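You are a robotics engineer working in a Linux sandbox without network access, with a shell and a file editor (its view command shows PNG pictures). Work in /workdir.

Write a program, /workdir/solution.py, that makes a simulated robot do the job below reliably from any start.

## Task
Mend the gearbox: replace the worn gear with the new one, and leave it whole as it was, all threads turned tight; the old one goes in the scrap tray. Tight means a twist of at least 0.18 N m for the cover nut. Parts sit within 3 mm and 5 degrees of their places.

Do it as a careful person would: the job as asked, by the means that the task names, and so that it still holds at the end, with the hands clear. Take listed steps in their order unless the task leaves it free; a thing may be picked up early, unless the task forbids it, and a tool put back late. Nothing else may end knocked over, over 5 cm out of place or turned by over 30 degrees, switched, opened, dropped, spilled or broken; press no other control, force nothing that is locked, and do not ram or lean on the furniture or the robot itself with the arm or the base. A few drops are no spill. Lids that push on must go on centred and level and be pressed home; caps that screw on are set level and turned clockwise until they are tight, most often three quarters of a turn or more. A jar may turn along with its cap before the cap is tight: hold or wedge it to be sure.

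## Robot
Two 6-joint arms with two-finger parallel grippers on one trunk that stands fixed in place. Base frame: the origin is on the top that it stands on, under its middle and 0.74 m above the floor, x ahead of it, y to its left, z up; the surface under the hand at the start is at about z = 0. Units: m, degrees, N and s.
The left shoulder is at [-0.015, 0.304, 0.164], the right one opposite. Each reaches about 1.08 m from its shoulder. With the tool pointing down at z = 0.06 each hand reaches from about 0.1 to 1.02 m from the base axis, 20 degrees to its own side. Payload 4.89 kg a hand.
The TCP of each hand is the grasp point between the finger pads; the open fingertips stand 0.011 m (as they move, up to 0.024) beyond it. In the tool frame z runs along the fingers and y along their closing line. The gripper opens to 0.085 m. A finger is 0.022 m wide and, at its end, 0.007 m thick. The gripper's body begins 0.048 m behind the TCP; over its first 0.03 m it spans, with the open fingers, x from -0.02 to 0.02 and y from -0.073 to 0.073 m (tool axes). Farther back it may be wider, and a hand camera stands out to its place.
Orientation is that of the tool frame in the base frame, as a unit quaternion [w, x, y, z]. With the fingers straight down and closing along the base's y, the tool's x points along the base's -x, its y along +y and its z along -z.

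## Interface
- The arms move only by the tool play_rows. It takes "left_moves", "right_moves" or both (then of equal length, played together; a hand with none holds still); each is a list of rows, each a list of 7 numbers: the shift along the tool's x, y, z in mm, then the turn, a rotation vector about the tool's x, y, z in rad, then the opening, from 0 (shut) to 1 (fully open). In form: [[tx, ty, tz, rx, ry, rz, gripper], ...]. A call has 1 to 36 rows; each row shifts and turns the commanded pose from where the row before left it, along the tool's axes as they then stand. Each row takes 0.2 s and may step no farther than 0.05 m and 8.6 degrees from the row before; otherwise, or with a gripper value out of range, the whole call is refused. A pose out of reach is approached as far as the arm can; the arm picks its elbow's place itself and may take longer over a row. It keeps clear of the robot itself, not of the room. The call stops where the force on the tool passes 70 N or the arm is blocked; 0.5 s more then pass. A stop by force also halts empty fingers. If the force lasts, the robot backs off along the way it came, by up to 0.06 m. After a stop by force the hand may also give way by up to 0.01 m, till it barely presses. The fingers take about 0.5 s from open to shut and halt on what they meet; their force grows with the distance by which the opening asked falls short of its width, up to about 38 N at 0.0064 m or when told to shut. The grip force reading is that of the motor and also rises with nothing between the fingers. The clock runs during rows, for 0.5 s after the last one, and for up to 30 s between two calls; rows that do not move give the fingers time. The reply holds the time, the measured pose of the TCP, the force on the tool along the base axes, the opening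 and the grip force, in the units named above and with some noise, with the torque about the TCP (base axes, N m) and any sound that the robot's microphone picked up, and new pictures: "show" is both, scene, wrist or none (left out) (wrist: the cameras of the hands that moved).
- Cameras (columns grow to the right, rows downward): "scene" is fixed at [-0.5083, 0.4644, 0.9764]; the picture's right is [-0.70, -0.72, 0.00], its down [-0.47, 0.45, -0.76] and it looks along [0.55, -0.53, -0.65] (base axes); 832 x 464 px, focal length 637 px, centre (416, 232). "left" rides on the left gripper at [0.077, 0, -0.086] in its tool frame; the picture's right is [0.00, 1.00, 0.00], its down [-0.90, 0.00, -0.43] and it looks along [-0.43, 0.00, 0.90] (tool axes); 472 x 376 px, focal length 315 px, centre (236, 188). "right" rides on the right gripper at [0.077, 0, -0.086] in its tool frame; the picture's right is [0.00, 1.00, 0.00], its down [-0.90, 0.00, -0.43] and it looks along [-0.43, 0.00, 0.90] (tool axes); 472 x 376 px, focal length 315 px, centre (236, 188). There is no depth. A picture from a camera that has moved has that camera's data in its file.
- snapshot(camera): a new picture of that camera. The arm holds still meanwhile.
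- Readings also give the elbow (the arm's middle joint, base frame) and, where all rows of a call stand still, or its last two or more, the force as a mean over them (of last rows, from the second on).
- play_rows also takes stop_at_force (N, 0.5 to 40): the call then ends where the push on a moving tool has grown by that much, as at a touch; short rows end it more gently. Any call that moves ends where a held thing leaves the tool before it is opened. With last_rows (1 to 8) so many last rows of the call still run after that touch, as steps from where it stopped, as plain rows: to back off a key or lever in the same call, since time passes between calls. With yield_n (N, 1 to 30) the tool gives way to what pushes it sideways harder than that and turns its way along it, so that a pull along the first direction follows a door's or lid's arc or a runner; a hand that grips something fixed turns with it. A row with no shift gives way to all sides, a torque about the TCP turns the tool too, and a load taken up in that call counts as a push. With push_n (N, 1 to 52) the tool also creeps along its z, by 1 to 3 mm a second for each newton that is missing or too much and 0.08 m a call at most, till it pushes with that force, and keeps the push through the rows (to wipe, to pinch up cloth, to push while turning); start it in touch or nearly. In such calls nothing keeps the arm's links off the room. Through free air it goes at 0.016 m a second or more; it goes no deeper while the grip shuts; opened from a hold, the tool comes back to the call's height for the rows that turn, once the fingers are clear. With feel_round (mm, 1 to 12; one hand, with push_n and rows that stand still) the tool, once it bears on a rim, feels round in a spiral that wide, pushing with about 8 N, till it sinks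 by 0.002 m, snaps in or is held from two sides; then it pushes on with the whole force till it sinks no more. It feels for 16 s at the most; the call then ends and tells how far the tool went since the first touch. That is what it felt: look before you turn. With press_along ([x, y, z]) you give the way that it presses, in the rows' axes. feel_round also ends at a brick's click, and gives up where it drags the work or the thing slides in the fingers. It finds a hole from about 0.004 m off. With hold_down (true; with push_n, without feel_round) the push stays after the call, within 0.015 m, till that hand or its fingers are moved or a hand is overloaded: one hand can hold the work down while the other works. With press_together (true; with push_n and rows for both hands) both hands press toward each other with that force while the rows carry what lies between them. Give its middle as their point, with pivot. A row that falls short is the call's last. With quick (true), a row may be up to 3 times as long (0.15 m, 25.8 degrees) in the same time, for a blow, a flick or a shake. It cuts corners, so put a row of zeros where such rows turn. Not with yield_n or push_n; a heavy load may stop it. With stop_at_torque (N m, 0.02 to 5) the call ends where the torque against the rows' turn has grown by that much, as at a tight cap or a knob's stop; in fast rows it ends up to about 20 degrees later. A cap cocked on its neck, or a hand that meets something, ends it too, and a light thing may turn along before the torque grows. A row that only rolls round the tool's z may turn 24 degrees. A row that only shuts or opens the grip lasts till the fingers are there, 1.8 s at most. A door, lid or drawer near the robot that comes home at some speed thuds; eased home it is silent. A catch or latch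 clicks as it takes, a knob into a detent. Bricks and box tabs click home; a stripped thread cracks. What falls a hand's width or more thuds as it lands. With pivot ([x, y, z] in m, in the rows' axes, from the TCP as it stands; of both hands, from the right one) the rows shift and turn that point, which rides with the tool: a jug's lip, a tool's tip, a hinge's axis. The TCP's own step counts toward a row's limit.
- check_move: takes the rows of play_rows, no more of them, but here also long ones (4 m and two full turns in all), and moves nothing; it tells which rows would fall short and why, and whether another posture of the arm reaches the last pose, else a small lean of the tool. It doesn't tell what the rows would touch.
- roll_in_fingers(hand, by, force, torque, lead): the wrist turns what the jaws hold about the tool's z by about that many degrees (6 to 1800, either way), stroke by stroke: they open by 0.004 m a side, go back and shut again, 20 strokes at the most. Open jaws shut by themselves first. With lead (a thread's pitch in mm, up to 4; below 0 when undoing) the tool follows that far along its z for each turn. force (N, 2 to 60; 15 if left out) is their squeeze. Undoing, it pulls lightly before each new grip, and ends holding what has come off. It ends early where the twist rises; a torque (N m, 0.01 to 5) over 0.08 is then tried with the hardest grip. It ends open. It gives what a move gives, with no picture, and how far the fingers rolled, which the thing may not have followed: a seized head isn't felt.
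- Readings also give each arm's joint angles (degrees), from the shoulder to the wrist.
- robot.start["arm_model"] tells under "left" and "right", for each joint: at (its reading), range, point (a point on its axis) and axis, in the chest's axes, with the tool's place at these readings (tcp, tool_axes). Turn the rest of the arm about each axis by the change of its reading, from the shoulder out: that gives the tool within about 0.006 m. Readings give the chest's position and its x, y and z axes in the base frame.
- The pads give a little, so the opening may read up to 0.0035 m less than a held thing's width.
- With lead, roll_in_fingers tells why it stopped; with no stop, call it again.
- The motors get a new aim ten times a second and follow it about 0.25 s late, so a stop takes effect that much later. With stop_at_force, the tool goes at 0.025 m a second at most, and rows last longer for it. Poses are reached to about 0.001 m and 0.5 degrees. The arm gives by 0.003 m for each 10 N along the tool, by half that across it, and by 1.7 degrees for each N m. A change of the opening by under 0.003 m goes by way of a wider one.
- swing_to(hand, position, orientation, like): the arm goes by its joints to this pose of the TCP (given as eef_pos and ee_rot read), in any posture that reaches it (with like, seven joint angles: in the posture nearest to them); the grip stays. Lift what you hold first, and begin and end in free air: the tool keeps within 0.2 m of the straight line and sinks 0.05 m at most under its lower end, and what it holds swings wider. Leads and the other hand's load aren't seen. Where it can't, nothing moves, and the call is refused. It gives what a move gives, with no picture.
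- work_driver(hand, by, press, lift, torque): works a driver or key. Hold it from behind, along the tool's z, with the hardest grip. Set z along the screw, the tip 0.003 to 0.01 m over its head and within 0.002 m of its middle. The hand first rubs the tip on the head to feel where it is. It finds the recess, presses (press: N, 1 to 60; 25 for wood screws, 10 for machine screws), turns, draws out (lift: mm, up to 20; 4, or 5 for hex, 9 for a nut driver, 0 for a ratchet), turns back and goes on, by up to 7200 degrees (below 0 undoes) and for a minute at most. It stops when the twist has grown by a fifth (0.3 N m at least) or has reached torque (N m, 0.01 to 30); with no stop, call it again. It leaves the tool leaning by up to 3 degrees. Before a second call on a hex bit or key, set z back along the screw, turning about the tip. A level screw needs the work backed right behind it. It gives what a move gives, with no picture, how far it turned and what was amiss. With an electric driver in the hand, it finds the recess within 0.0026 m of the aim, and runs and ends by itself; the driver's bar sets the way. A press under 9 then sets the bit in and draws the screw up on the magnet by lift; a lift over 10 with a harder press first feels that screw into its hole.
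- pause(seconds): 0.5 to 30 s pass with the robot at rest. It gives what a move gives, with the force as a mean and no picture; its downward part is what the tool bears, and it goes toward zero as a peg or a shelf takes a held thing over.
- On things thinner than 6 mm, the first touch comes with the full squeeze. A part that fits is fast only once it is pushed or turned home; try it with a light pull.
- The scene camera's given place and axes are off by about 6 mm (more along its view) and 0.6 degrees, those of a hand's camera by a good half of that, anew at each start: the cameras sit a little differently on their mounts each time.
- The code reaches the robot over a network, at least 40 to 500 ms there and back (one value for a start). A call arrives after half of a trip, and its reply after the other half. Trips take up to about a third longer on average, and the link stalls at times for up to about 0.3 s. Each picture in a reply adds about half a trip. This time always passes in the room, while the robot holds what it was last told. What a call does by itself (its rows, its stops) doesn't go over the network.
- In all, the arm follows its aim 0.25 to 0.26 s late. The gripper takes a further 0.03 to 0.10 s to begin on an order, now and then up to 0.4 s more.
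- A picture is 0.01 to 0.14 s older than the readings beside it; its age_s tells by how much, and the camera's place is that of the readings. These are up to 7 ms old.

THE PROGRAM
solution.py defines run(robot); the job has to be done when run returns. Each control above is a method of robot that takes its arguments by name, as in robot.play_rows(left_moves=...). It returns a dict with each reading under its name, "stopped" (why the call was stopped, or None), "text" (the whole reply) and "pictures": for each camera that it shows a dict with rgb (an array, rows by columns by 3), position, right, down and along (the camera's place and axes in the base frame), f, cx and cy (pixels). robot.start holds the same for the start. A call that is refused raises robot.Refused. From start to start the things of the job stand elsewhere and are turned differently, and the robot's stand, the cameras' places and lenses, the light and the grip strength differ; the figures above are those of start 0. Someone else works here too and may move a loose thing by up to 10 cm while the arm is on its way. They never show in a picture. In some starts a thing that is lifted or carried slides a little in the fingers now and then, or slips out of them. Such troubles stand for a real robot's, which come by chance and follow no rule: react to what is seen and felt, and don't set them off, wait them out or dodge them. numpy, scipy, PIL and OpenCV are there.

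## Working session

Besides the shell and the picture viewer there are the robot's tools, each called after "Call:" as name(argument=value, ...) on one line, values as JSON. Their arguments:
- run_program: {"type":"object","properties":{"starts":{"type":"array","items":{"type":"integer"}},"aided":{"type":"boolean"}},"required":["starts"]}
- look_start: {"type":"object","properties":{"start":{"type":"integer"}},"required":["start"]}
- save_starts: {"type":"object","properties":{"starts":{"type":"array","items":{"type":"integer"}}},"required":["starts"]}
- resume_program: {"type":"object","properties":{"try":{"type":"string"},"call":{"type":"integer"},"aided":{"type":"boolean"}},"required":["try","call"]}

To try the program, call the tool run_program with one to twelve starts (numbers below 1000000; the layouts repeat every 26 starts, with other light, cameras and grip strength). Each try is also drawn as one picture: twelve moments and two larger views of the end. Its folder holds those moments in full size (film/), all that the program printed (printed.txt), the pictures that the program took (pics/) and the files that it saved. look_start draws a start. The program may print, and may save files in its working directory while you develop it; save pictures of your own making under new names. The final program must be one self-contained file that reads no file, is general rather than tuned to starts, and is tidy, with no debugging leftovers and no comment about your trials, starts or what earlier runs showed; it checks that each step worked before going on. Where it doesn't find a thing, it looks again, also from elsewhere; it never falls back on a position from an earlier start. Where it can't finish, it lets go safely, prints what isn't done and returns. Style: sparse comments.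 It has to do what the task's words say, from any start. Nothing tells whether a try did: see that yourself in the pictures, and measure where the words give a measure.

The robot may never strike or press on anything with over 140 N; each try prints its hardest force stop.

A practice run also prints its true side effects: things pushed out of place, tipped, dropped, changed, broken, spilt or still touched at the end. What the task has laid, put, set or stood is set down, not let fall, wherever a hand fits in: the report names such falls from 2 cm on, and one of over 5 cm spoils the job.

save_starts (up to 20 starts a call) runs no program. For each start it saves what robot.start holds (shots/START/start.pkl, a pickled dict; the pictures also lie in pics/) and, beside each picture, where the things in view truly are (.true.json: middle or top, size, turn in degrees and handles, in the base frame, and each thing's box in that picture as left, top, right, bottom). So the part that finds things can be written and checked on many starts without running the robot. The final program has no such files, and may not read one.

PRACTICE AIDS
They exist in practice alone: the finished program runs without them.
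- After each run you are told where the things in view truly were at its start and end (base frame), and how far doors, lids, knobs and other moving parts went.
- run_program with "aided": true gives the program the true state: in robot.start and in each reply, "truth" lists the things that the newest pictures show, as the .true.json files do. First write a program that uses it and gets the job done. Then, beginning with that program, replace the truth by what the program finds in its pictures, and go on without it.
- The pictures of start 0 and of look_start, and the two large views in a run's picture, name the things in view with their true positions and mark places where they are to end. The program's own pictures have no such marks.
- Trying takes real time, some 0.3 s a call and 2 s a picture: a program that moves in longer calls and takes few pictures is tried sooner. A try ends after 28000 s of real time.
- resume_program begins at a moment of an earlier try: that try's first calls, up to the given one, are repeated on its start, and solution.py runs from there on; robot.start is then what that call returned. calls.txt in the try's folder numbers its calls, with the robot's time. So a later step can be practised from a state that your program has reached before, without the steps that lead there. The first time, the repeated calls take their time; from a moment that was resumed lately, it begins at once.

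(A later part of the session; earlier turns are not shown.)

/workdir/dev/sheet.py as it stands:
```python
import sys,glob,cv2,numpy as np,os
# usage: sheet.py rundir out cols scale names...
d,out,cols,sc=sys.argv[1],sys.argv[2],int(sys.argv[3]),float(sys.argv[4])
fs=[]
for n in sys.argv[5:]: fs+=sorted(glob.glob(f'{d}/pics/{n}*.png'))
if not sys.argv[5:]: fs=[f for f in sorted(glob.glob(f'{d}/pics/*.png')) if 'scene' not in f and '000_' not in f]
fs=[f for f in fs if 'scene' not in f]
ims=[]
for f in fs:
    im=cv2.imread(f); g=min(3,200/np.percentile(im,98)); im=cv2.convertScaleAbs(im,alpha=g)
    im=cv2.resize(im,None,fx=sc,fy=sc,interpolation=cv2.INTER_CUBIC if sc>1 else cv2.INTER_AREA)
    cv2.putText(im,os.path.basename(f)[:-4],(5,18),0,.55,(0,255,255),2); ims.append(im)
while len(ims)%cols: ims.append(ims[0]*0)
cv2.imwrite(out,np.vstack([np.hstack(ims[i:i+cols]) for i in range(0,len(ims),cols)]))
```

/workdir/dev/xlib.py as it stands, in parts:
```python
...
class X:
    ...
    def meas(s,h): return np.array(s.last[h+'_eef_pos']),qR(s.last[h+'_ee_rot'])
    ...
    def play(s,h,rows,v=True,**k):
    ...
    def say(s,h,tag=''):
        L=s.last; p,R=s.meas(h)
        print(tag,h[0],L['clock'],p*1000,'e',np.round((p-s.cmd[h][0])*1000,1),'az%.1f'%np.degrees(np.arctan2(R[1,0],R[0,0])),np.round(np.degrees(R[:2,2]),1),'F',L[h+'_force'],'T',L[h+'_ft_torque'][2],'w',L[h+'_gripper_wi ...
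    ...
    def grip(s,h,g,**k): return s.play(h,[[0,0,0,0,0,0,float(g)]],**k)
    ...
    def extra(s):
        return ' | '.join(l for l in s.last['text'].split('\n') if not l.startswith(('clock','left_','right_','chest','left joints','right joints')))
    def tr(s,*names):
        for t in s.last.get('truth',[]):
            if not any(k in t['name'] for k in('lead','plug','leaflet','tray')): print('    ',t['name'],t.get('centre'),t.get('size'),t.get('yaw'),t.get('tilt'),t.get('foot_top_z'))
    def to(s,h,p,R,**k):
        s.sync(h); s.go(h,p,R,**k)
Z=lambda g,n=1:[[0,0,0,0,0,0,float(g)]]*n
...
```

```bash
cd /workdir && python3 - <<'E'
import pickle,cv2,numpy as np
rows=[]
for s in (2,7,9):
    d=pickle.load(open(f'runs/009_start{s}/log.pkl','rb'))
    ims=[l['pic']['rgb'][:,:,::-1] for l in d['log'] if l['hand']!='scene']
    print(s,[(l['tag'],l['hand']) for l in d['log']])
    ims=ims[:3]
    rows.append(np.hstack(ims))
cv2.imwrite('dev/a.png',np.vstack(rows))
rows=[]
for s in (13,21,10):
    d=pickle.load(open(f'runs/009_start{s}/log.pkl','rb'))
    ims=[l['pic']['rgb'][:,:,::-1] for l in d['log'] if l['hand']!='scene']
    print(s,[(l['tag'],l['hand']) for l in d['log']])
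    ims=ims[:3]
    rows.append(np.hstack(ims))
cv2.imwrite('dev/b.png',np.vstack(rows))
E
```

```text
2 [('survey', 'right'), ('survey', 'scene'), ('survey', 'right'), ('survey', 'right'), ('cal', 'right'), ('cal', 'right'), ('cal', 'right')]
7 [('survey', 'right'), ('survey', 'scene'), ('survey', 'right'), ('survey', 'right'), ('cal', 'right'), ('cal', 'right'), ('cal', 'right')]
9 [('survey', 'right'), ('survey', 'scene'), ('survey', 'right'), ('survey', 'right'), ('cal', 'right'), ('cal', 'right'), ('cal', 'right'), ('gear', 'right')]
13 [('survey', 'right'), ('survey', 'scene'), ('survey', 'right'), ('survey', 'right'), ('cal', 'right'), ('cal', 'right'), ('cal', 'right')]
21 [('survey', 'right'), ('survey', 'scene'), ('survey', 'right'), ('survey', 'right'), ('cal', 'right'), ('cal', 'right'), ('cal', 'right')]
10 [('survey', 'right'), ('survey', 'scene'), ('survey', 'right'), ('survey', 'right'), ('cal', 'left'), ('cal', 'left'), ('cal', 'left')]
```

View /workdir/dev/a.png

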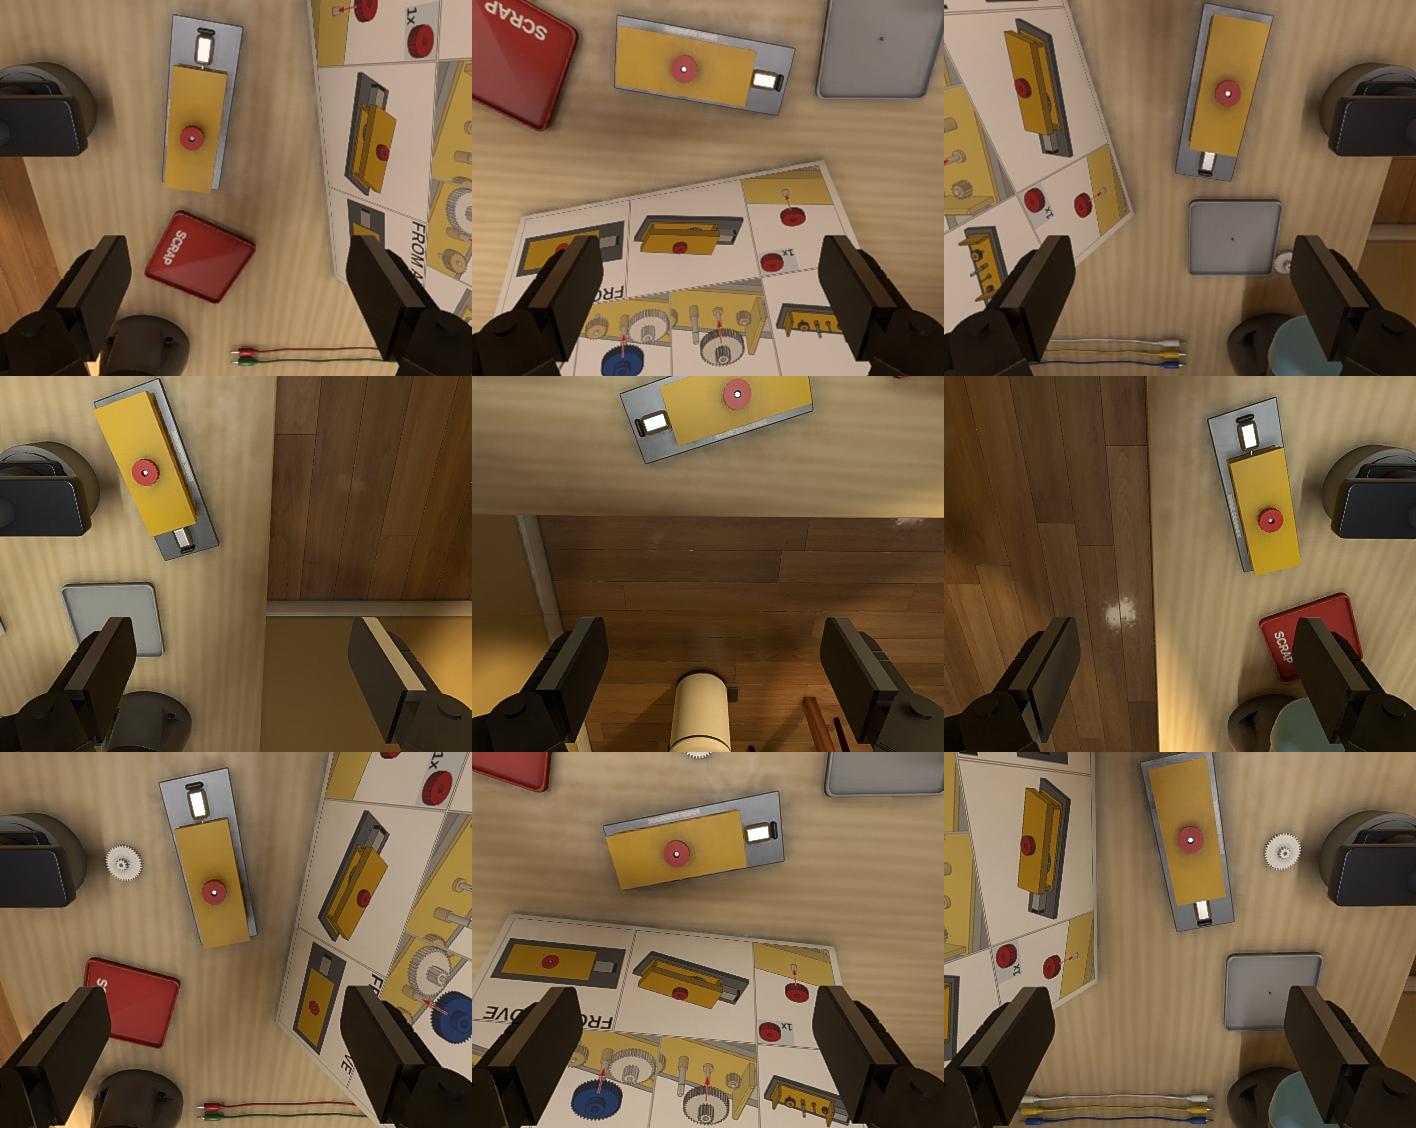

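View /workdir/dev/b.png

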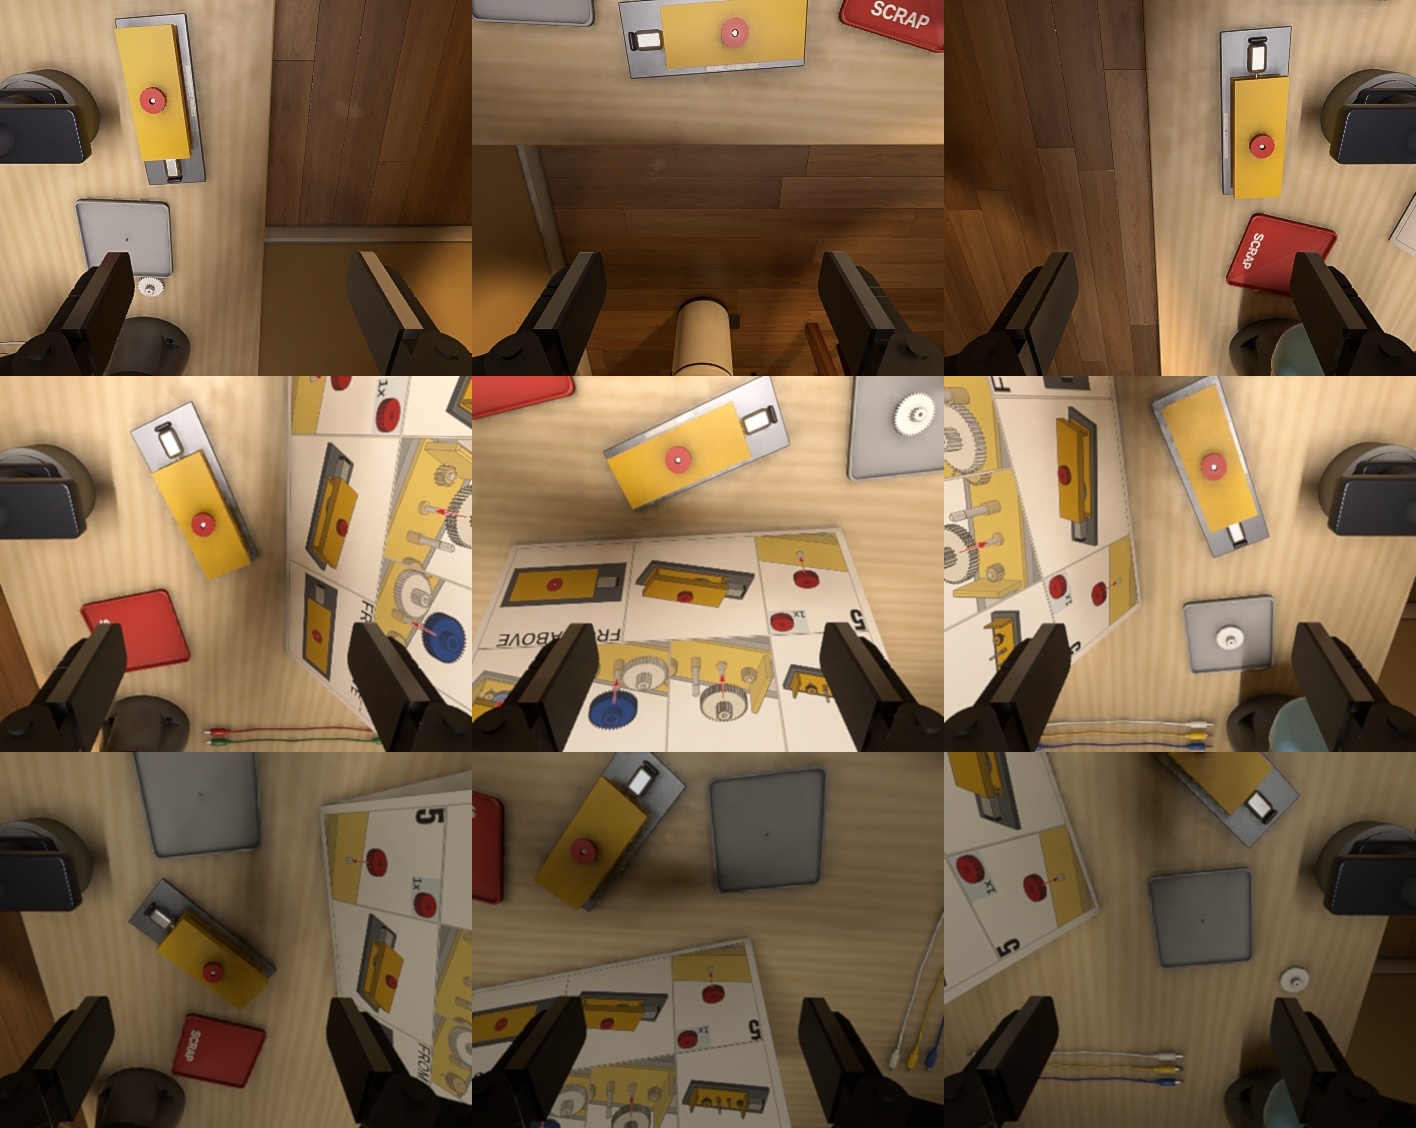

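```bash
cd /workdir && python3 - <<'E'
import pickle,cv2,numpy as np
for nm,ss in (('a',(2,7,9)),('b',(13,21,10))):
  rows=[]
  for s in ss:
    d=pickle.load(open(f'runs/009_start{s}/log.pkl','rb'))
    ims=[l['pic']['rgb'][:,:,::-1] for l in d['log'] if l['hand']!='scene']
    print(s,[(l['pic']['f'],l['pic']['cx'],l['pic']['cy']) for l in d['log']][:2])
    ims=ims[3:6]
    rows.append(np.hstack(ims))
  cv2.imwrite(f'dev/{nm}.png',np.vstack(rows))
E
python3 dev/sheet.py runs/007_start20 dev/c.png 4 0.8; python3 dev/sheet.py runs/008_start20 dev/d.png 4 0.8; ls runs/007_start20/pics runs/008_start20/pics | grep png | tr '\n' ' '
```

```text
2 [(314.7, 236.0, 188.0), (493.5, 416.0, 232.0)]
7 [(314.7, 236.0, 188.0), (637.4, 416.0, 232.0)]
9 [(314.7, 236.0, 188.0), (283.5, 416.0, 232.0)]
13 [(314.7, 236.0, 188.0), (637.4, 416.0, 232.0)]
21 [(314.7, 236.0, 188.0), (291.4, 416.0, 232.0)]
10 [(314.7, 236.0, 188.0), (637.4, 416.0, 232.0)]
047_right.png 047_scene.png 049_right.png 053_right.png 054_right.png 056_right.png 057_right.png 062_right.png 063_right.png 068_right.png 069_right.png 069_scene.png 070_right.png 071_right.png 072_right.png 075_right.png 076_right.png 079_right.png 087_right.png 088_right.png 089_right.png 091_right.png 092_right.png 093_right.png 094_right.png 095_right.png 096_right.png 097_right.png 099_right.png 100_right.png 101_right.png 102_right.png 103_right.png 107_right.png 109_right.png 114_right.png 123_right.png 128_right.png 130_right.png 131_right.png 132_right.png 135_right.png 
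```

View /workdir/dev/a.png

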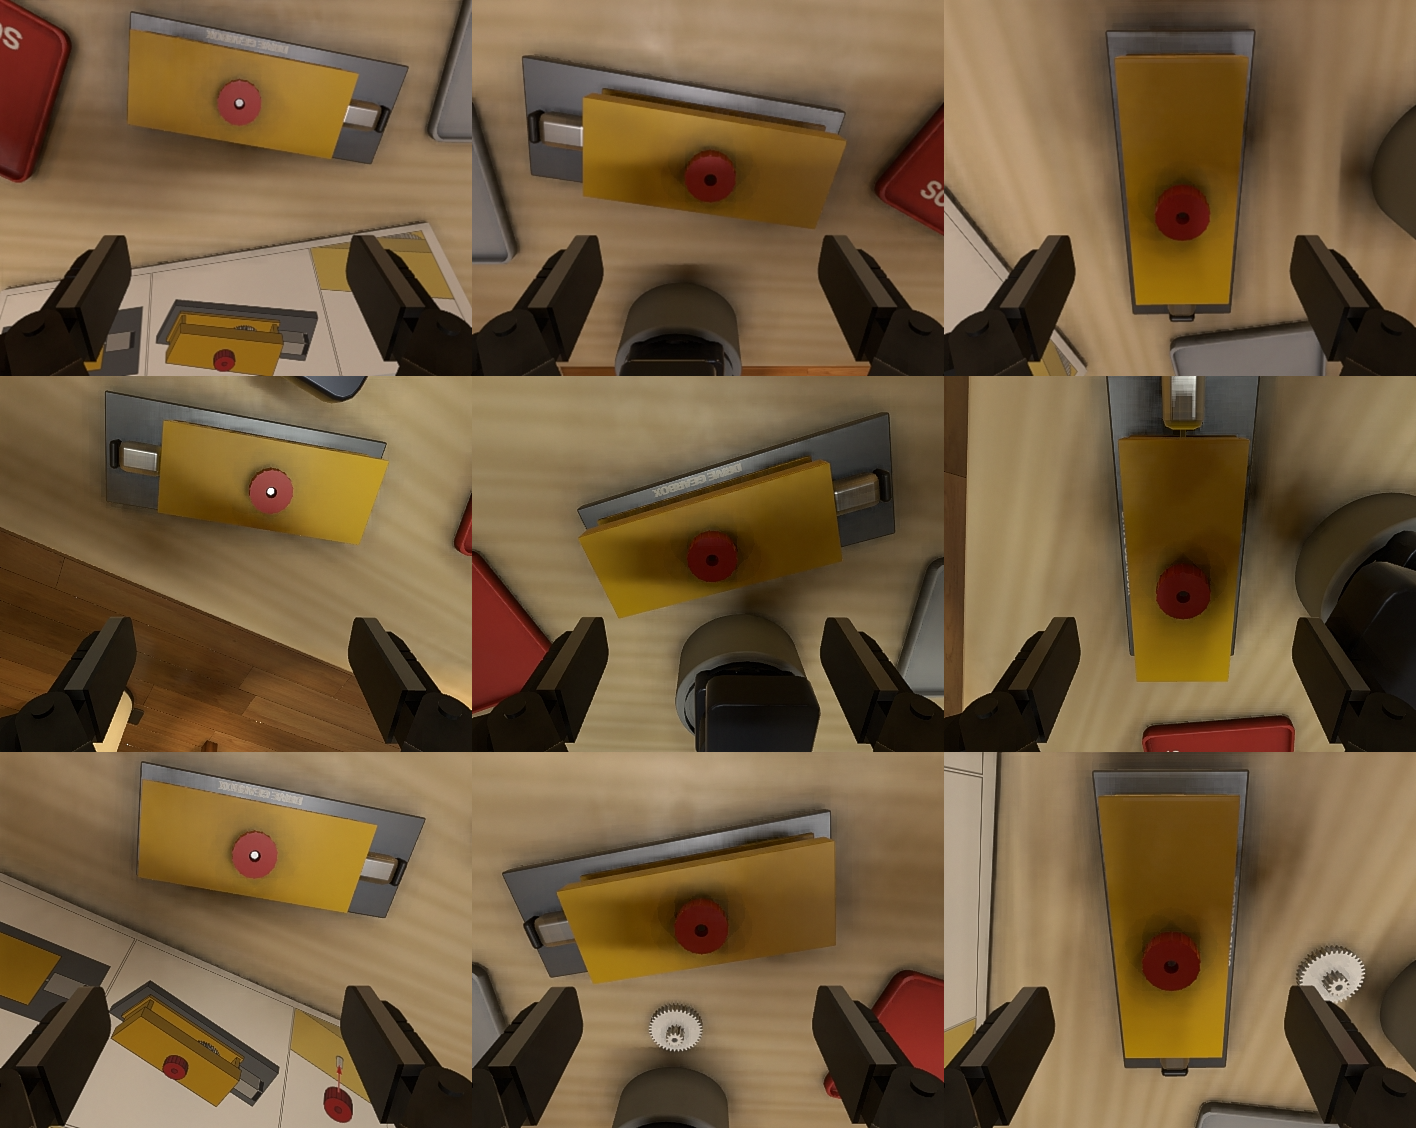

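View /workdir/dev/b.png

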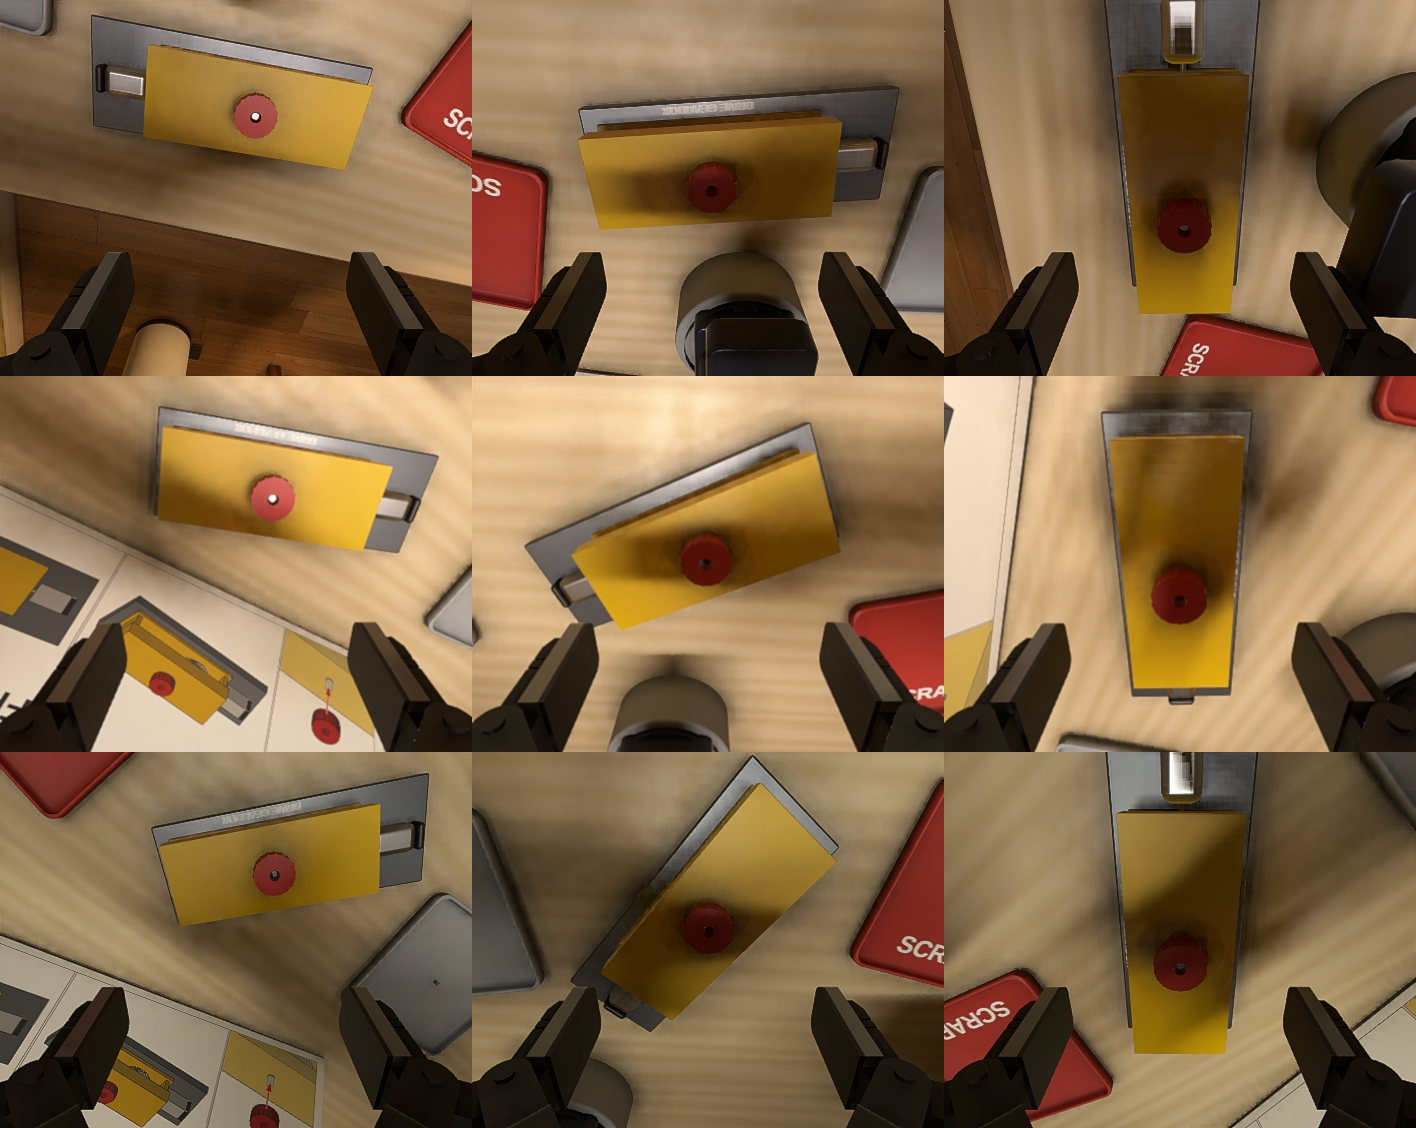

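View /workdir/dev/c.png

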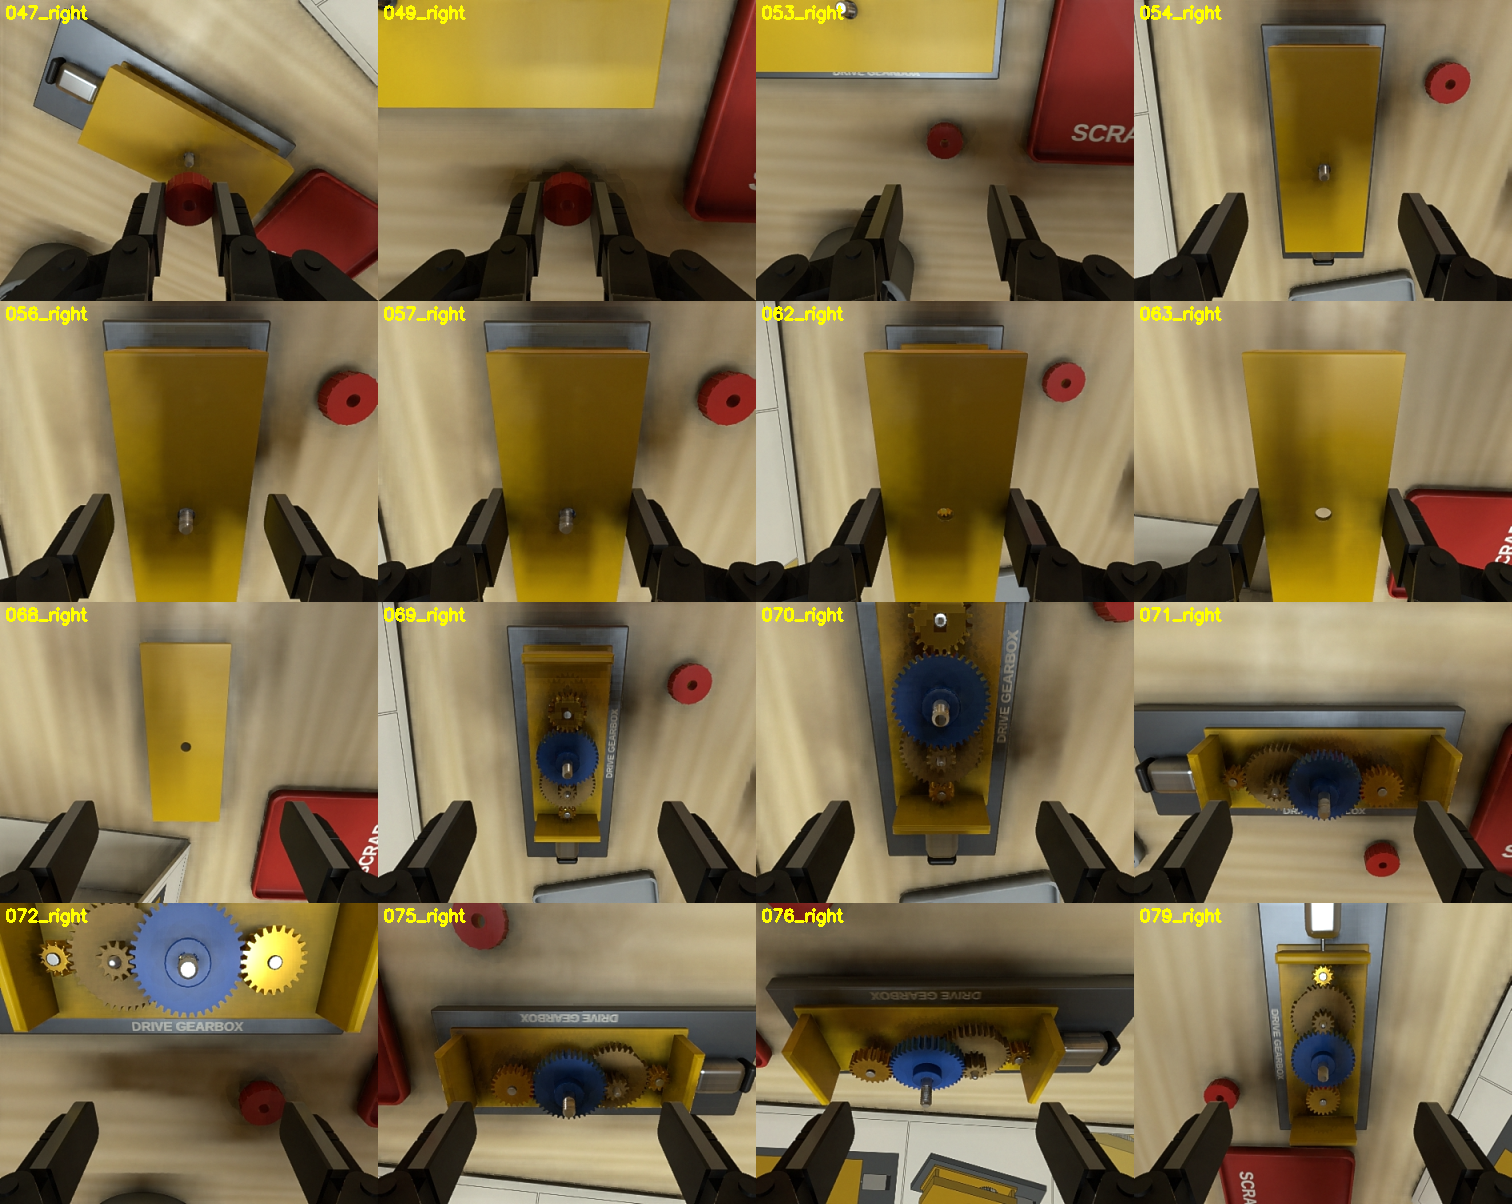

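View /workdir/dev/d.png

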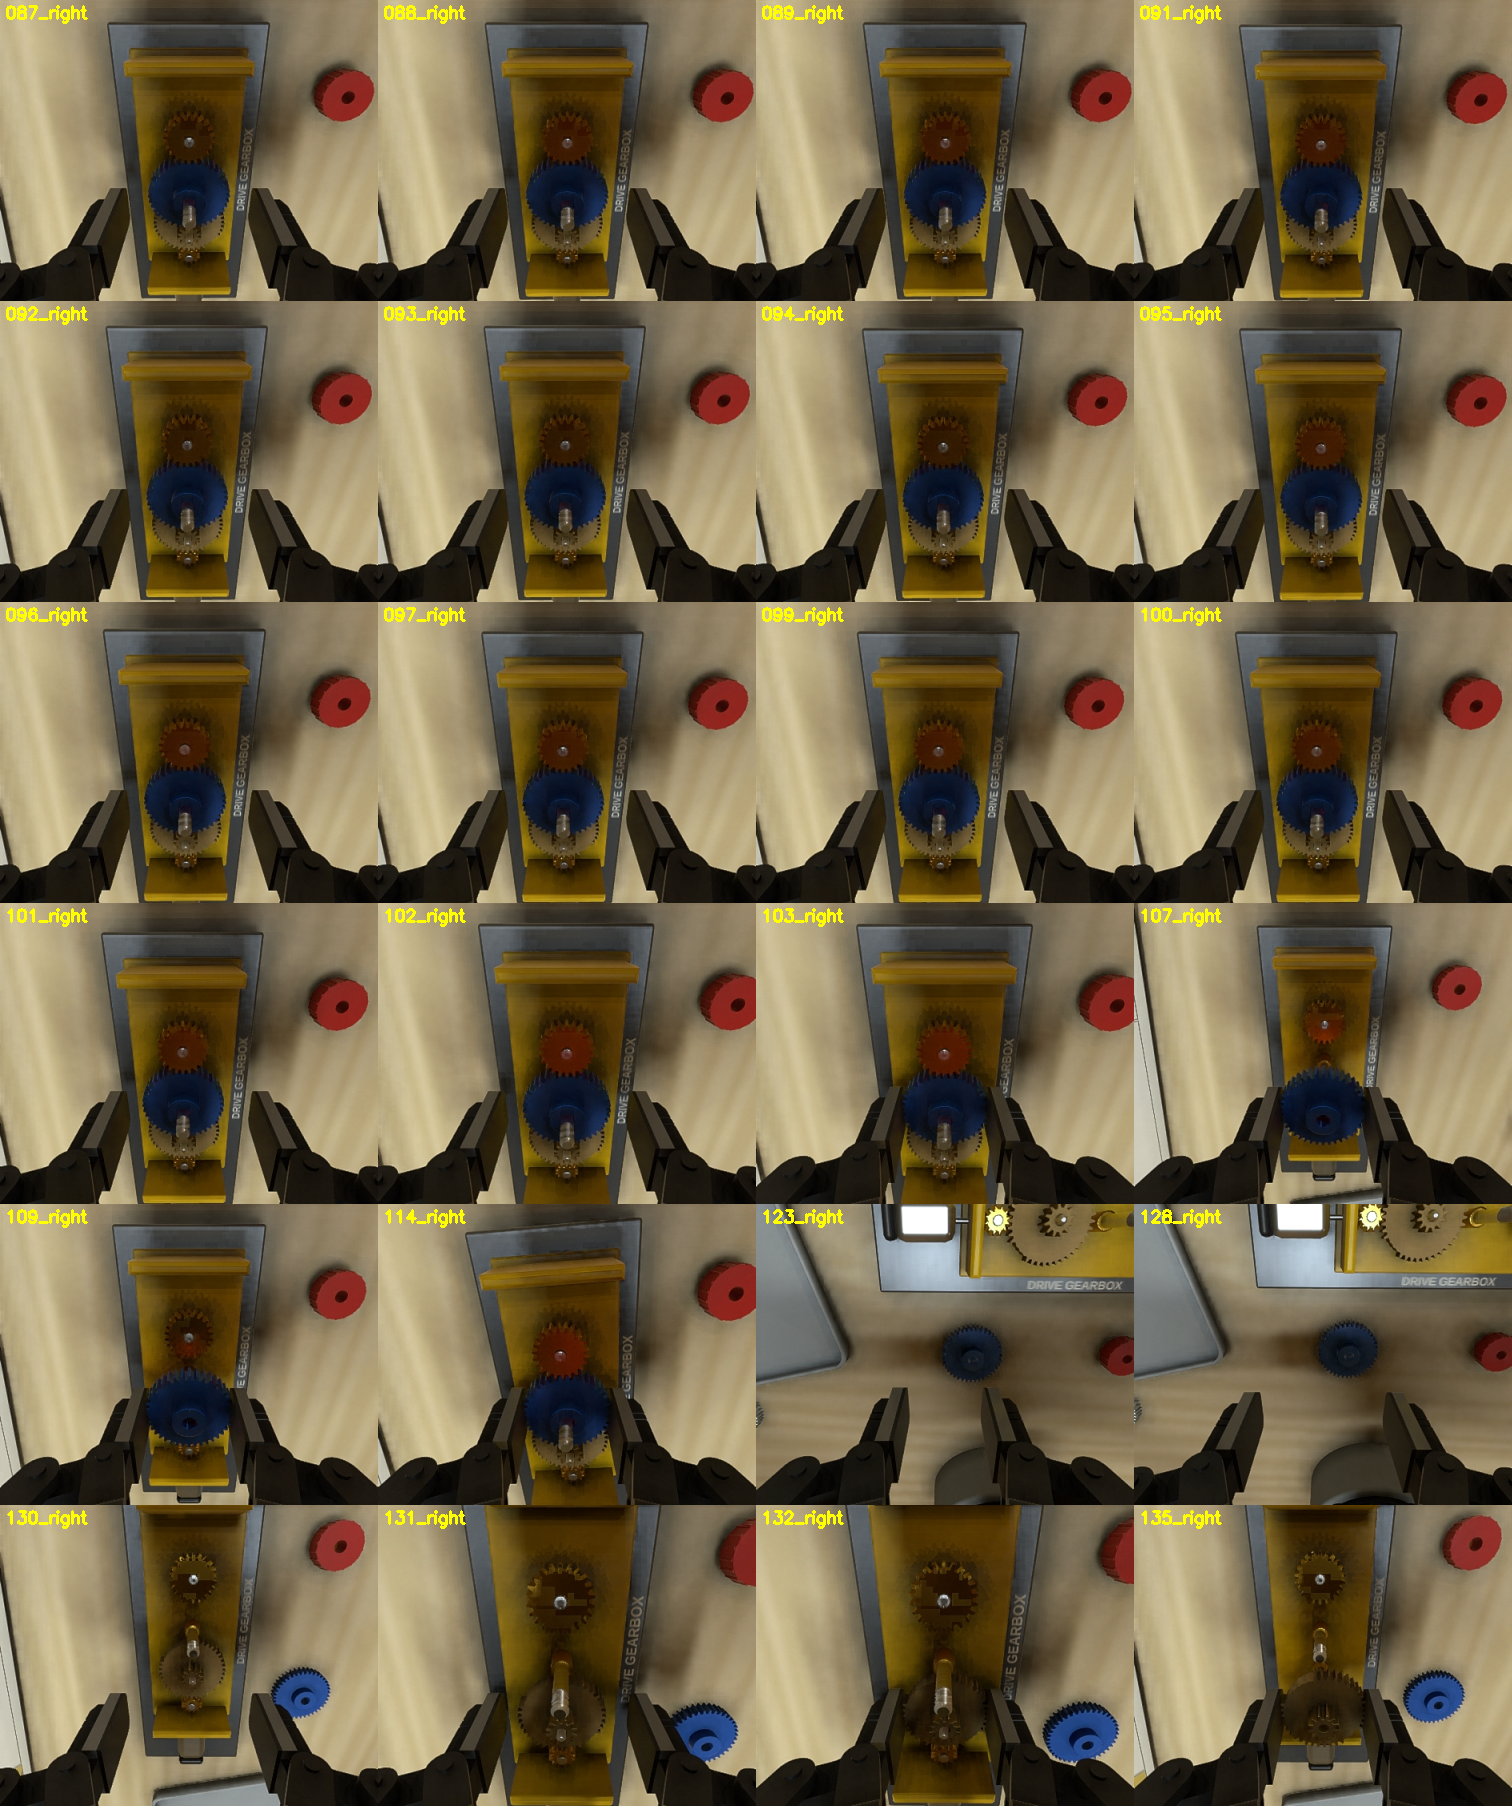

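```bash
cd /workdir && cat dev/e5.py; tail -5 runs/008_start20/calls.txt; tail -12 runs/008_start20/printed.txt | cut -c1-220; python3 - <<'E'
import json,glob
for s in (20,):
    for f in glob.glob(f'shots/{s}/pics/*scene*.true.json'):
        d=json.load(open(f))
        for t in (d if isinstance(d,list) else d['things']): print({k:v for k,v in t.items() if k!='box'})
E
```

```text
def run(robot):
    x=X(robot); h='right'
    c=np.array([.223,-.036,0])
    x.to(h,c+[0,0,.06],270,g=.7,v=False)
    x.to(h,c+[0,0,.06],270,show='wrist')
    for i in range(6): x.play(h,[[.4,0,0,0,0,0,.7]],show='wrist'); print(x.last['right_joint angles'])
    for i in range(6): x.play(h,[[0,.4,0,0,0,0,.7]],show='wrist'); print(x.last['right_joint angles'])
    x.to(h,c+[0,0,.05],270,show='wrist')
    x.grip(h,.44,show='wrist')
    p,R=x.meas(h); x.sync(h)
    for dz in (.004,.012,.035): x.go(h,p+[0,0,dz],R,hold=3,show='wrist' if dz>.03 else 'none')
    x.tr()
    for rot in (0,4.5):
        print('back with',rot)
        R2=R@Rot.from_rotvec([0,0,np.radians(rot)]).as_matrix()
        x.go(h,p+[0,0,.033],R2)
        x.go(h,p+[0,0,-.003],R2,step=1.5,stop_at_force=6,show='wrist')
        x.play(h,Z(.44,3))
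        if rot:
            for k in range(4):
                x.play(h,turn(2,1,.44)+Z(.44,2),push_n=4)
        x.tr()
        x.to(h,p+[0,0,.035],R2)
    x.to(h,[.14,.04,.085],360)
    x.to(h,[.14,.04,.03],360,show='wrist')
    x.to(h,[.14,.04,.015],360,step=1.5,stop_at_force=4)
    x.grip(h,.7)
    x.to(h,[.14,.04,.085],360,show='wrist')
    x.to(h,c+[0,.026,.085],270,show='wrist')
    x.to(h,c+[0,.026,.041],270,show='wrist')
    x.grip(h,.44,show='wrist')
    p,R=x.meas(h); x.sync(h)
    for dz in (.004,.012,.035): x.go(h,p+[0,0,dz],R,hold=3,show='wrist' if dz>.03 else 'none')
100 240.2 s play_rows
101 241.9 s play_rows
102 244.0 s play_rows
103 246.0 s play_rows
104 247.9 s play_rows
 r 217.4 [221.6 -37.2  85.4] e [-1.3 -1.4  0.1] az-94.9 [0.  0.2] F [-0.4, 0.2, -0.5] T -0.01 w 0.0397 6.2 
 r 221.4 [140.8  41.1  83.4] e [ 0.8  1.1 -1.6] az0.1 [-0.1 -0.2] F [-0.3, -0.7, 0.1] T 0.03 w 0.0368 0.0 
 r 222.7 [140.7  41.1  83. ] e [0. 0. 0.] az0.1 [-0.1 -0.2] F [0.3, -0.9, 0.5] T -0.02 w 0.0363 0.0 stopped in row 1 (right hand): the held thing left the tool; the commanded pose is now the measured one
 r 232.3 [140.4  41.3  36.6] e [0. 0. 0.] az0.1 [-0.1 -0.3] F [-0.4, 0.9, 0.4] T 0.0 w 0.0369 0.0 stopped in row 3 (right hand): the force on the tool changed by as much as was asked; the commanded pose now l
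 r 233.8 [140.4  41.3  36.6] e [0. 0. 0.] az0.1 [-0.1 -0.2] F [-0.3, 0.3, -0.3] T 0.01 w 0.0595 0.1 
 r 235.2 [138.8  39.1  86.1] e [-1.2 -0.9  1.1] az0.1 [0. 0.] F [0.1, 0.1, -0.9] T -0.02 w 0.0595 0.0 
 r 238.8 [225.  -10.1  83.5] e [ 2.  -0.1 -1.5] az-90.0 [ 0.1 -0.1] F [0.3, -0.6, -0.3] T 0.02 w 0.0595 0.0 
 r 240.2 [220.4 -11.   40.1] e [-2.6 -1.  -0.9] az-90.0 [-0.1 -0.1] F [-0.3, 0.3, 0.3] T 0.02 w 0.0595 0.1 
 r 241.9 [222.  -10.6  41.2] e [-1.  -0.6  0.2] az-90.2 [0.2 0.1] F [4.6, -1.0, -0.1] T -0.03 w 0.0394 5.9 
 r 244.0 [221.9 -10.3  44.3] e [-0.1  0.3 -0.9] az-90.2 [ 0.3 -0. ] F [2.3, 0.4, -1.1] T 0.03 w 0.0394 5.3 
 r 246.0 [222.2 -10.2  53.1] e [ 0.2  0.4 -0.1] az-90.2 [ 0.2 -0. ] F [2.3, -1.8, -0.4] T -0.02 w 0.0394 4.9 
 r 247.9 [220.8  -9.   76. ] e [-1.2  1.6 -0.2] az-90.0 [ 0.1 -0.1] F [-0.1, 0.1, -0.1] T -0.01 w 0.0394 5.3 
{'name': 'gearbox housing', 'centre': [0.224, -0.017, 0.029], 'size': [0.196, 0.076, 0.057], 'yaw': -90.0, 'tilt': 0, 'foot_top_z': [0.0, 0.057]}
{'name': 'new gear', 'centre': [0.09, 0.208, 0.009], 'size': [0.04, 0.04, 0.018], 'yaw': 118.0, 'tilt': 0, 'foot_top_z': [0.0, 0.018]}
{'name': 'gearbox cover', 'centre': [0.224, -0.035, 0.04], 'size': [0.138, 0.056, 0.015], 'yaw': -90.0, 'tilt': 0, 'foot_top_z': [0.032, 0.047]}
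{'name': 'cover nut', 'centre': [0.224, -0.035, 0.054], 'size': [0.026, 0.026, 0.014], 'yaw': -90.0, 'tilt': 0, 'foot_top_z': [0.047, 0.061]}
{'name': 'scrap tray', 'top': [0.187, -0.21, 0.004], 'size': [0.122, 0.122], 'yaw': -92.0}
{'name': 'gearbox leaflet', 'centre': [0.444, -0.025, 0.133], 'size': [0.42, 0.193, 0.265], 'yaw': -99.0, 'tilt': 0, 'foot_top_z': [0.0, 0.265]}
{'name': 'red jack plug', 'centre': [0.538, -0.431, 0.006], 'size': [0.012, 0.012, 0.05], 'yaw': -90.0, 'tilt': 90, 'foot_top_z': [-0.001, 0.013]}
{'name': 'green jack plug', 'centre': [0.538, -0.459, 0.006], 'size': [0.012, 0.012, 0.05], 'yaw': -90.0, 'tilt': 90, 'foot_top_z': [-0.001, 0.013]}
{'name': 'white jack plug', 'centre': [0.538, 0.411, 0.006], 'size': [0.012, 0.012, 0.05], 'yaw': -90.0, 'tilt': 90, 'foot_top_z': [-0.001, 0.013]}
{'name': 'yellow jack plug', 'centre': [0.538, 0.441, 0.006], 'size': [0.012, 0.012, 0.05], 'yaw': -90.0, 'tilt': 90, 'foot_top_z': [-0.001, 0.013]}
{'name': 'red patch lead', 'centre': [0.385, -0.43, 0.003], 'corners': [[0.255, -0.431, 0.006], [0.255, -0.431, 0.006], [0.515, -0.431, 0.006], [0.515, -0.431, 0.006]], 'top_z': 0.006}
{'name': 'white patch lead', 'centre': [0.385, 0.41, 0.003], 'corners': [[0.255, 0.411, 0.006], [0.255, 0.411, 0.006], [0.515, 0.411, 0.006], [0.515, 0.411, 0.006]], 'top_z': 0.006}
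{'name': 'blue jack plug', 'centre': [0.538, 0.471, 0.006], 'size': [0.012, 0.012, 0.05], 'yaw': -90.0, 'tilt': 90, 'foot_top_z': [-0.001, 0.013]}
{'name': 'green patch lead', 'centre': [0.385, -0.46, 0.003], 'corners': [[0.255, -0.459, 0.006], [0.255, -0.459, 0.006], [0.515, -0.459, 0.006], [0.515, -0.459, 0.006]], 'top_z': 0.006}
{'name': 'yellow patch lead', 'centre': [0.385, 0.44, 0.003], 'corners': [[0.255, 0.441, 0.006], [0.255, 0.441, 0.006], [0.515, 0.441, 0.006], [0.515, 0.441, 0.006]], 'top_z': 0.006}
{'name': 'blue patch lead', 'centre': [0.385, 0.47, 0.003], 'corners': [[0.255, 0.471, 0.006], [0.255, 0.471, 0.006], [0.515, 0.471, 0.006], [0.515, 0.471, 0.006]], 'top_z': 0.006}
```

```bash
cd /workdir && cat > dev/e7.py <<'E'
def run(robot):
    x=X(robot); h='right'; x.g[h]=.3
    x.grip(h,.3)
    c=np.array([.223,-.010,0]); rng=np.random.default_rng(0)
    for mode in ({},{'yield_n':30}):
        print('mode',mode)
        for k in range(4):
            t=c+[*rng.uniform(-.01,.01,2),.08]; es=[]
            for i in range(4):
                x.to(h,t,270,v=False,**mode); es.append(np.round((x.meas(h)[0]-t)*1000,1))
            print(*es,x.last['clock'])
    print('descent plain'); 
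    for mode in ({},{'yield_n':30},{'stop_at_force':5}):
        x.to(h,c+[0,0,.1],270,v=False); p=x.meas(h)[0]; es=[]
        for i in range(4):
            x.play(h,[[0,0,4,0,0,0,.3]],v=False,**mode); es.append(np.round((x.meas(h)[0]-p)*1000,1))
        print(mode,*es,x.last['clock'])
    x.to(h,c+[0,0,.1],270,v=False); p=x.meas(h)[0]; es=[]
    for i in range(4):
        x.play(h,Z(.3,1),v=False,push_n=3); es.append(np.round((x.meas(h)[0]-p)*1000,1))
    print('push',*es,x.last['clock'],x.extra())
E
cat dev/xlib.py dev/e7.py > solution.py
```

```text
(no output)
```

Call:
resume_program(try="008_start20", call=104, aided=true)

```text
start 20: the program ran to its end; ended at 308 s after 53 calls; force stops 0; side effects: gear housing is still touched; picture: runs/010_start20/film.png
truly, at the start (base frame, m): gearbox housing middle [0.224, -0.017, 0.029], turned -90.0 degrees; new gear middle [0.09, 0.208, 0.009], turned 118.0 degrees; gearbox cover middle [0.224, -0.035, 0.04], turned -90.0 degrees; cover nut middle [0.224, -0.035, 0.054], turned -90.0 degrees; scrap tray top [0.187, -0.21, 0.004], turned -92.0 degrees; gearbox leaflet middle [0.444, -0.025, 0.133], turned -99.0 degrees; red jack plug middle [0.538, -0.431, 0.006], turned -90.0 degrees; green jack plug middle [0.538, -0.459, 0.006], turned -90.0 degrees; white jack plug middle [0.538, 0.411, 0.006], turned -90.0 degrees; yellow jack plug middle [0.538, 0.441, 0.006], turned -90.0 degrees; red patch lead middle [0.385, -0.43, 0.003]; white patch lead middle [0.385, 0.41, 0.003]; blue jack plug middle [0.538, 0.471, 0.006], turned -90.0 degrees; green patch lead middle [0.385, -0.46, 0.003]; yellow patch lead middle [0.385, 0.44, 0.003]; blue patch lead middle [0.385, 0.47, 0.003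]
truly, at the end (base frame, m): gearbox housing middle [0.222, -0.017, 0.094], turned -90.0 degrees; new gear middle [0.09, 0.208, 0.009], turned 118.0 degrees; idler gear middle [0.141, 0.039, 0.007], turned -2.0 degrees; gearbox cover middle [0.321, -0.321, 0.008], turned -90.0 degrees; cover nut middle [0.142, -0.081, 0.007], turned 112.0 degrees; worn gear middle [0.223, -0.009, 0.093], turned -90.0 degrees; scrap tray top [0.187, -0.21, 0.004], turned -92.0 degrees; gearbox leaflet middle [0.444, -0.025, 0.133], turned -99.0 degrees; spares tray middle [0.184, 0.183, 0.006], turned -77.0 degrees; scrap tray middle [0.187, -0.21, 0.006], turned -92.0 degrees; white jack plug middle [0.538, 0.411, 0.006], turned -90.0 degrees; yellow jack plug middle [0.538, 0.441, 0.006], turned -90.0 degrees; white patch lead middle [0.385, 0.41, 0.003]; blue jack plug middle [0.538, 0.471, 0.006], turned -90.0 degrees; yellow patch lead middle [0.385, 0.44, 0.003]; blue patch lead middle [0.385, 0.47, 0.003]
 r 241.4 [220.3 -10.8  62.5] e [0.1 0.1 0. ] az-90.1 [0.  0.5] F [0.4, 0.3, -11.8] T 0.0 w 0.0561 33.8 
mode {}
[ 1.3 -0.2 -0.3] [1.2 0.  0.1] [ 0.2 -0.1  0.4] [-1.  -0.1 -0.4] 246.6
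[-0.1 -1.7  0.4] [ 0.4  1.1 -0.3] [-0.2 -0.5  0.5] [-0.4  0.6 -0.4] 251.6
[-0.3 -0.6  0. ] [ 0.7  0.3 -0.3] [-0.3  0.2  0.1] [-0.6  0.1  0.3] 256.7
[ 0.5 -0.1 -0.5] [0.5 0.8 0.1] [ 0.4 -0.1  0.4] [ 0.3 -0.3 -0.2] 261.7
mode {'yield_n': 30}
[-0.5 -0.5 -0.3] [0.5 0.6 0.4] [-0.9 -0.4 -0.4] [0.7 0.3 0.1] 266.9
[-0.1 -0.1  0.2] [ 0.1 -0.3  0.3] [-0.2  0.8 -0.8] [-0.3 -0.3  0.2] 271.8
[-0.4 -0.1  0.3] [ 0.7 -0.2 -0.6] [-0.4 -0.2  0.1] [ 0.3 -0.2  0.5] 277.1
[-0.1  0.8 -0.1] [-0.1 -0.5  0.2] [-0.2 -0.4 -0.6] [1.1 0.7 0.2] 282.0
descent plain
{} [ 0.1 -0.2 -4.2] [ 0.   0.  -8.4] [ -0.1   0.  -12.3] [  0.   -0.4 -16.2] 288.5
{'yield_n': 30} [ 0.4 -0.4 -4. ] [ 0.6 -0.1 -7.7] [  0.6  -0.6 -12.5] [  0.5   0.  -15.8] 294.9
{'stop_at_force': 5} [ 0.9 -0.4 -4.2] [ 0.7 -0.5 -8. ] [  1.6  -0.2 -12.4] [  0.9  -0.3 -16.9] 301.4
push [ 0.   0.1 -1.1] [-0.2 -0.1 -2.2] [-0.1 -0.1 -3.1] [-0.3 -0.1 -4.2] 308.0
```

```bash
cd /workdir && cat >> dev/xlib.py <<'E'
def fine(x,h,t,az,tol=.0004,n=5):
    for i in range(n):
        x.to(h,t,az,v=False)
        e=x.meas(h)[0]-t
        if np.hypot(*e[:2])<tol: break
    return np.round(e*1000,1)
E
cat > dev/e8.py <<'E'
def run(robot):
    x=X(robot); h='right'; x.say(h)
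    c=np.array([.223,-.036,0])
    def take(c,ztop,az):
        x.to(h,c+[0,0,.1],az,g=.31,v=False)
        print(fine(x,h,c+[0,0,ztop+.028],az))
        x.to(h,c+[0,0,ztop+.02],az,step=2,stop_at_force=3,show='wrist')
        x.play(h,[[0,0,-.7,0,0,0,.31]])
        x.play(h,Z(0,1)+Z(0,2),show='wrist')
        p,R=x.meas(h)
        return p
    def trial(p,up,off,az,**k):
        t=p+[off[0]/1000,off[1]/1000,up]
        e=fine(x,h,t,az); print('trial',off,az,e,k)
        for i in range(3):
            x.play(h,Z(0,8),push_n=4,**k)
            if x.meas(h)[0][2]<p[2]+.001: break
        x.to(h,x.meas(h)[0]+[0,0,up+.004],az,step=8,hold=2,v=True)
    p=take(c,.036,270)
    x.to(h,p+[0,0,.034],270,step=8,hold=2,show='wrist'); x.tr()
    trial(p,.031,(0,0),270); trial(p,.031,(1,0),270); trial(p,.031,(0,1.6),270); trial(p,.031,(0,1.6),270,yield_n=1)
    x.to(h,[.14,.03,.1],360,show='wrist')
    x.to(h,[.14,.03,.036],360)
    x.play(h,Z(0,6),push_n=3)
    x.grip(h,.31); x.to(h,[.14,.03,.1],360,show='wrist'); x.tr()
    p=take(c+[0,.026,0],.027,270)
    x.to(h,p+[0,0,.028],270,step=8,hold=2,show='wrist'); x.tr()
    trial(p,.025,(0,0),274.5); trial(p,.025,(1,0),270); trial(p,.025,(0,1.6),270); trial(p,.025,(0,-1.6),270,yield_n=1); trial(p,.025,(2.5,0),270,yield_n=1)
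    x.to(h,p+[0,0,.028],270,show='wrist'); x.tr()
E
cat dev/xlib.py dev/e8.py > solution.py
```

```text
(no output)
```

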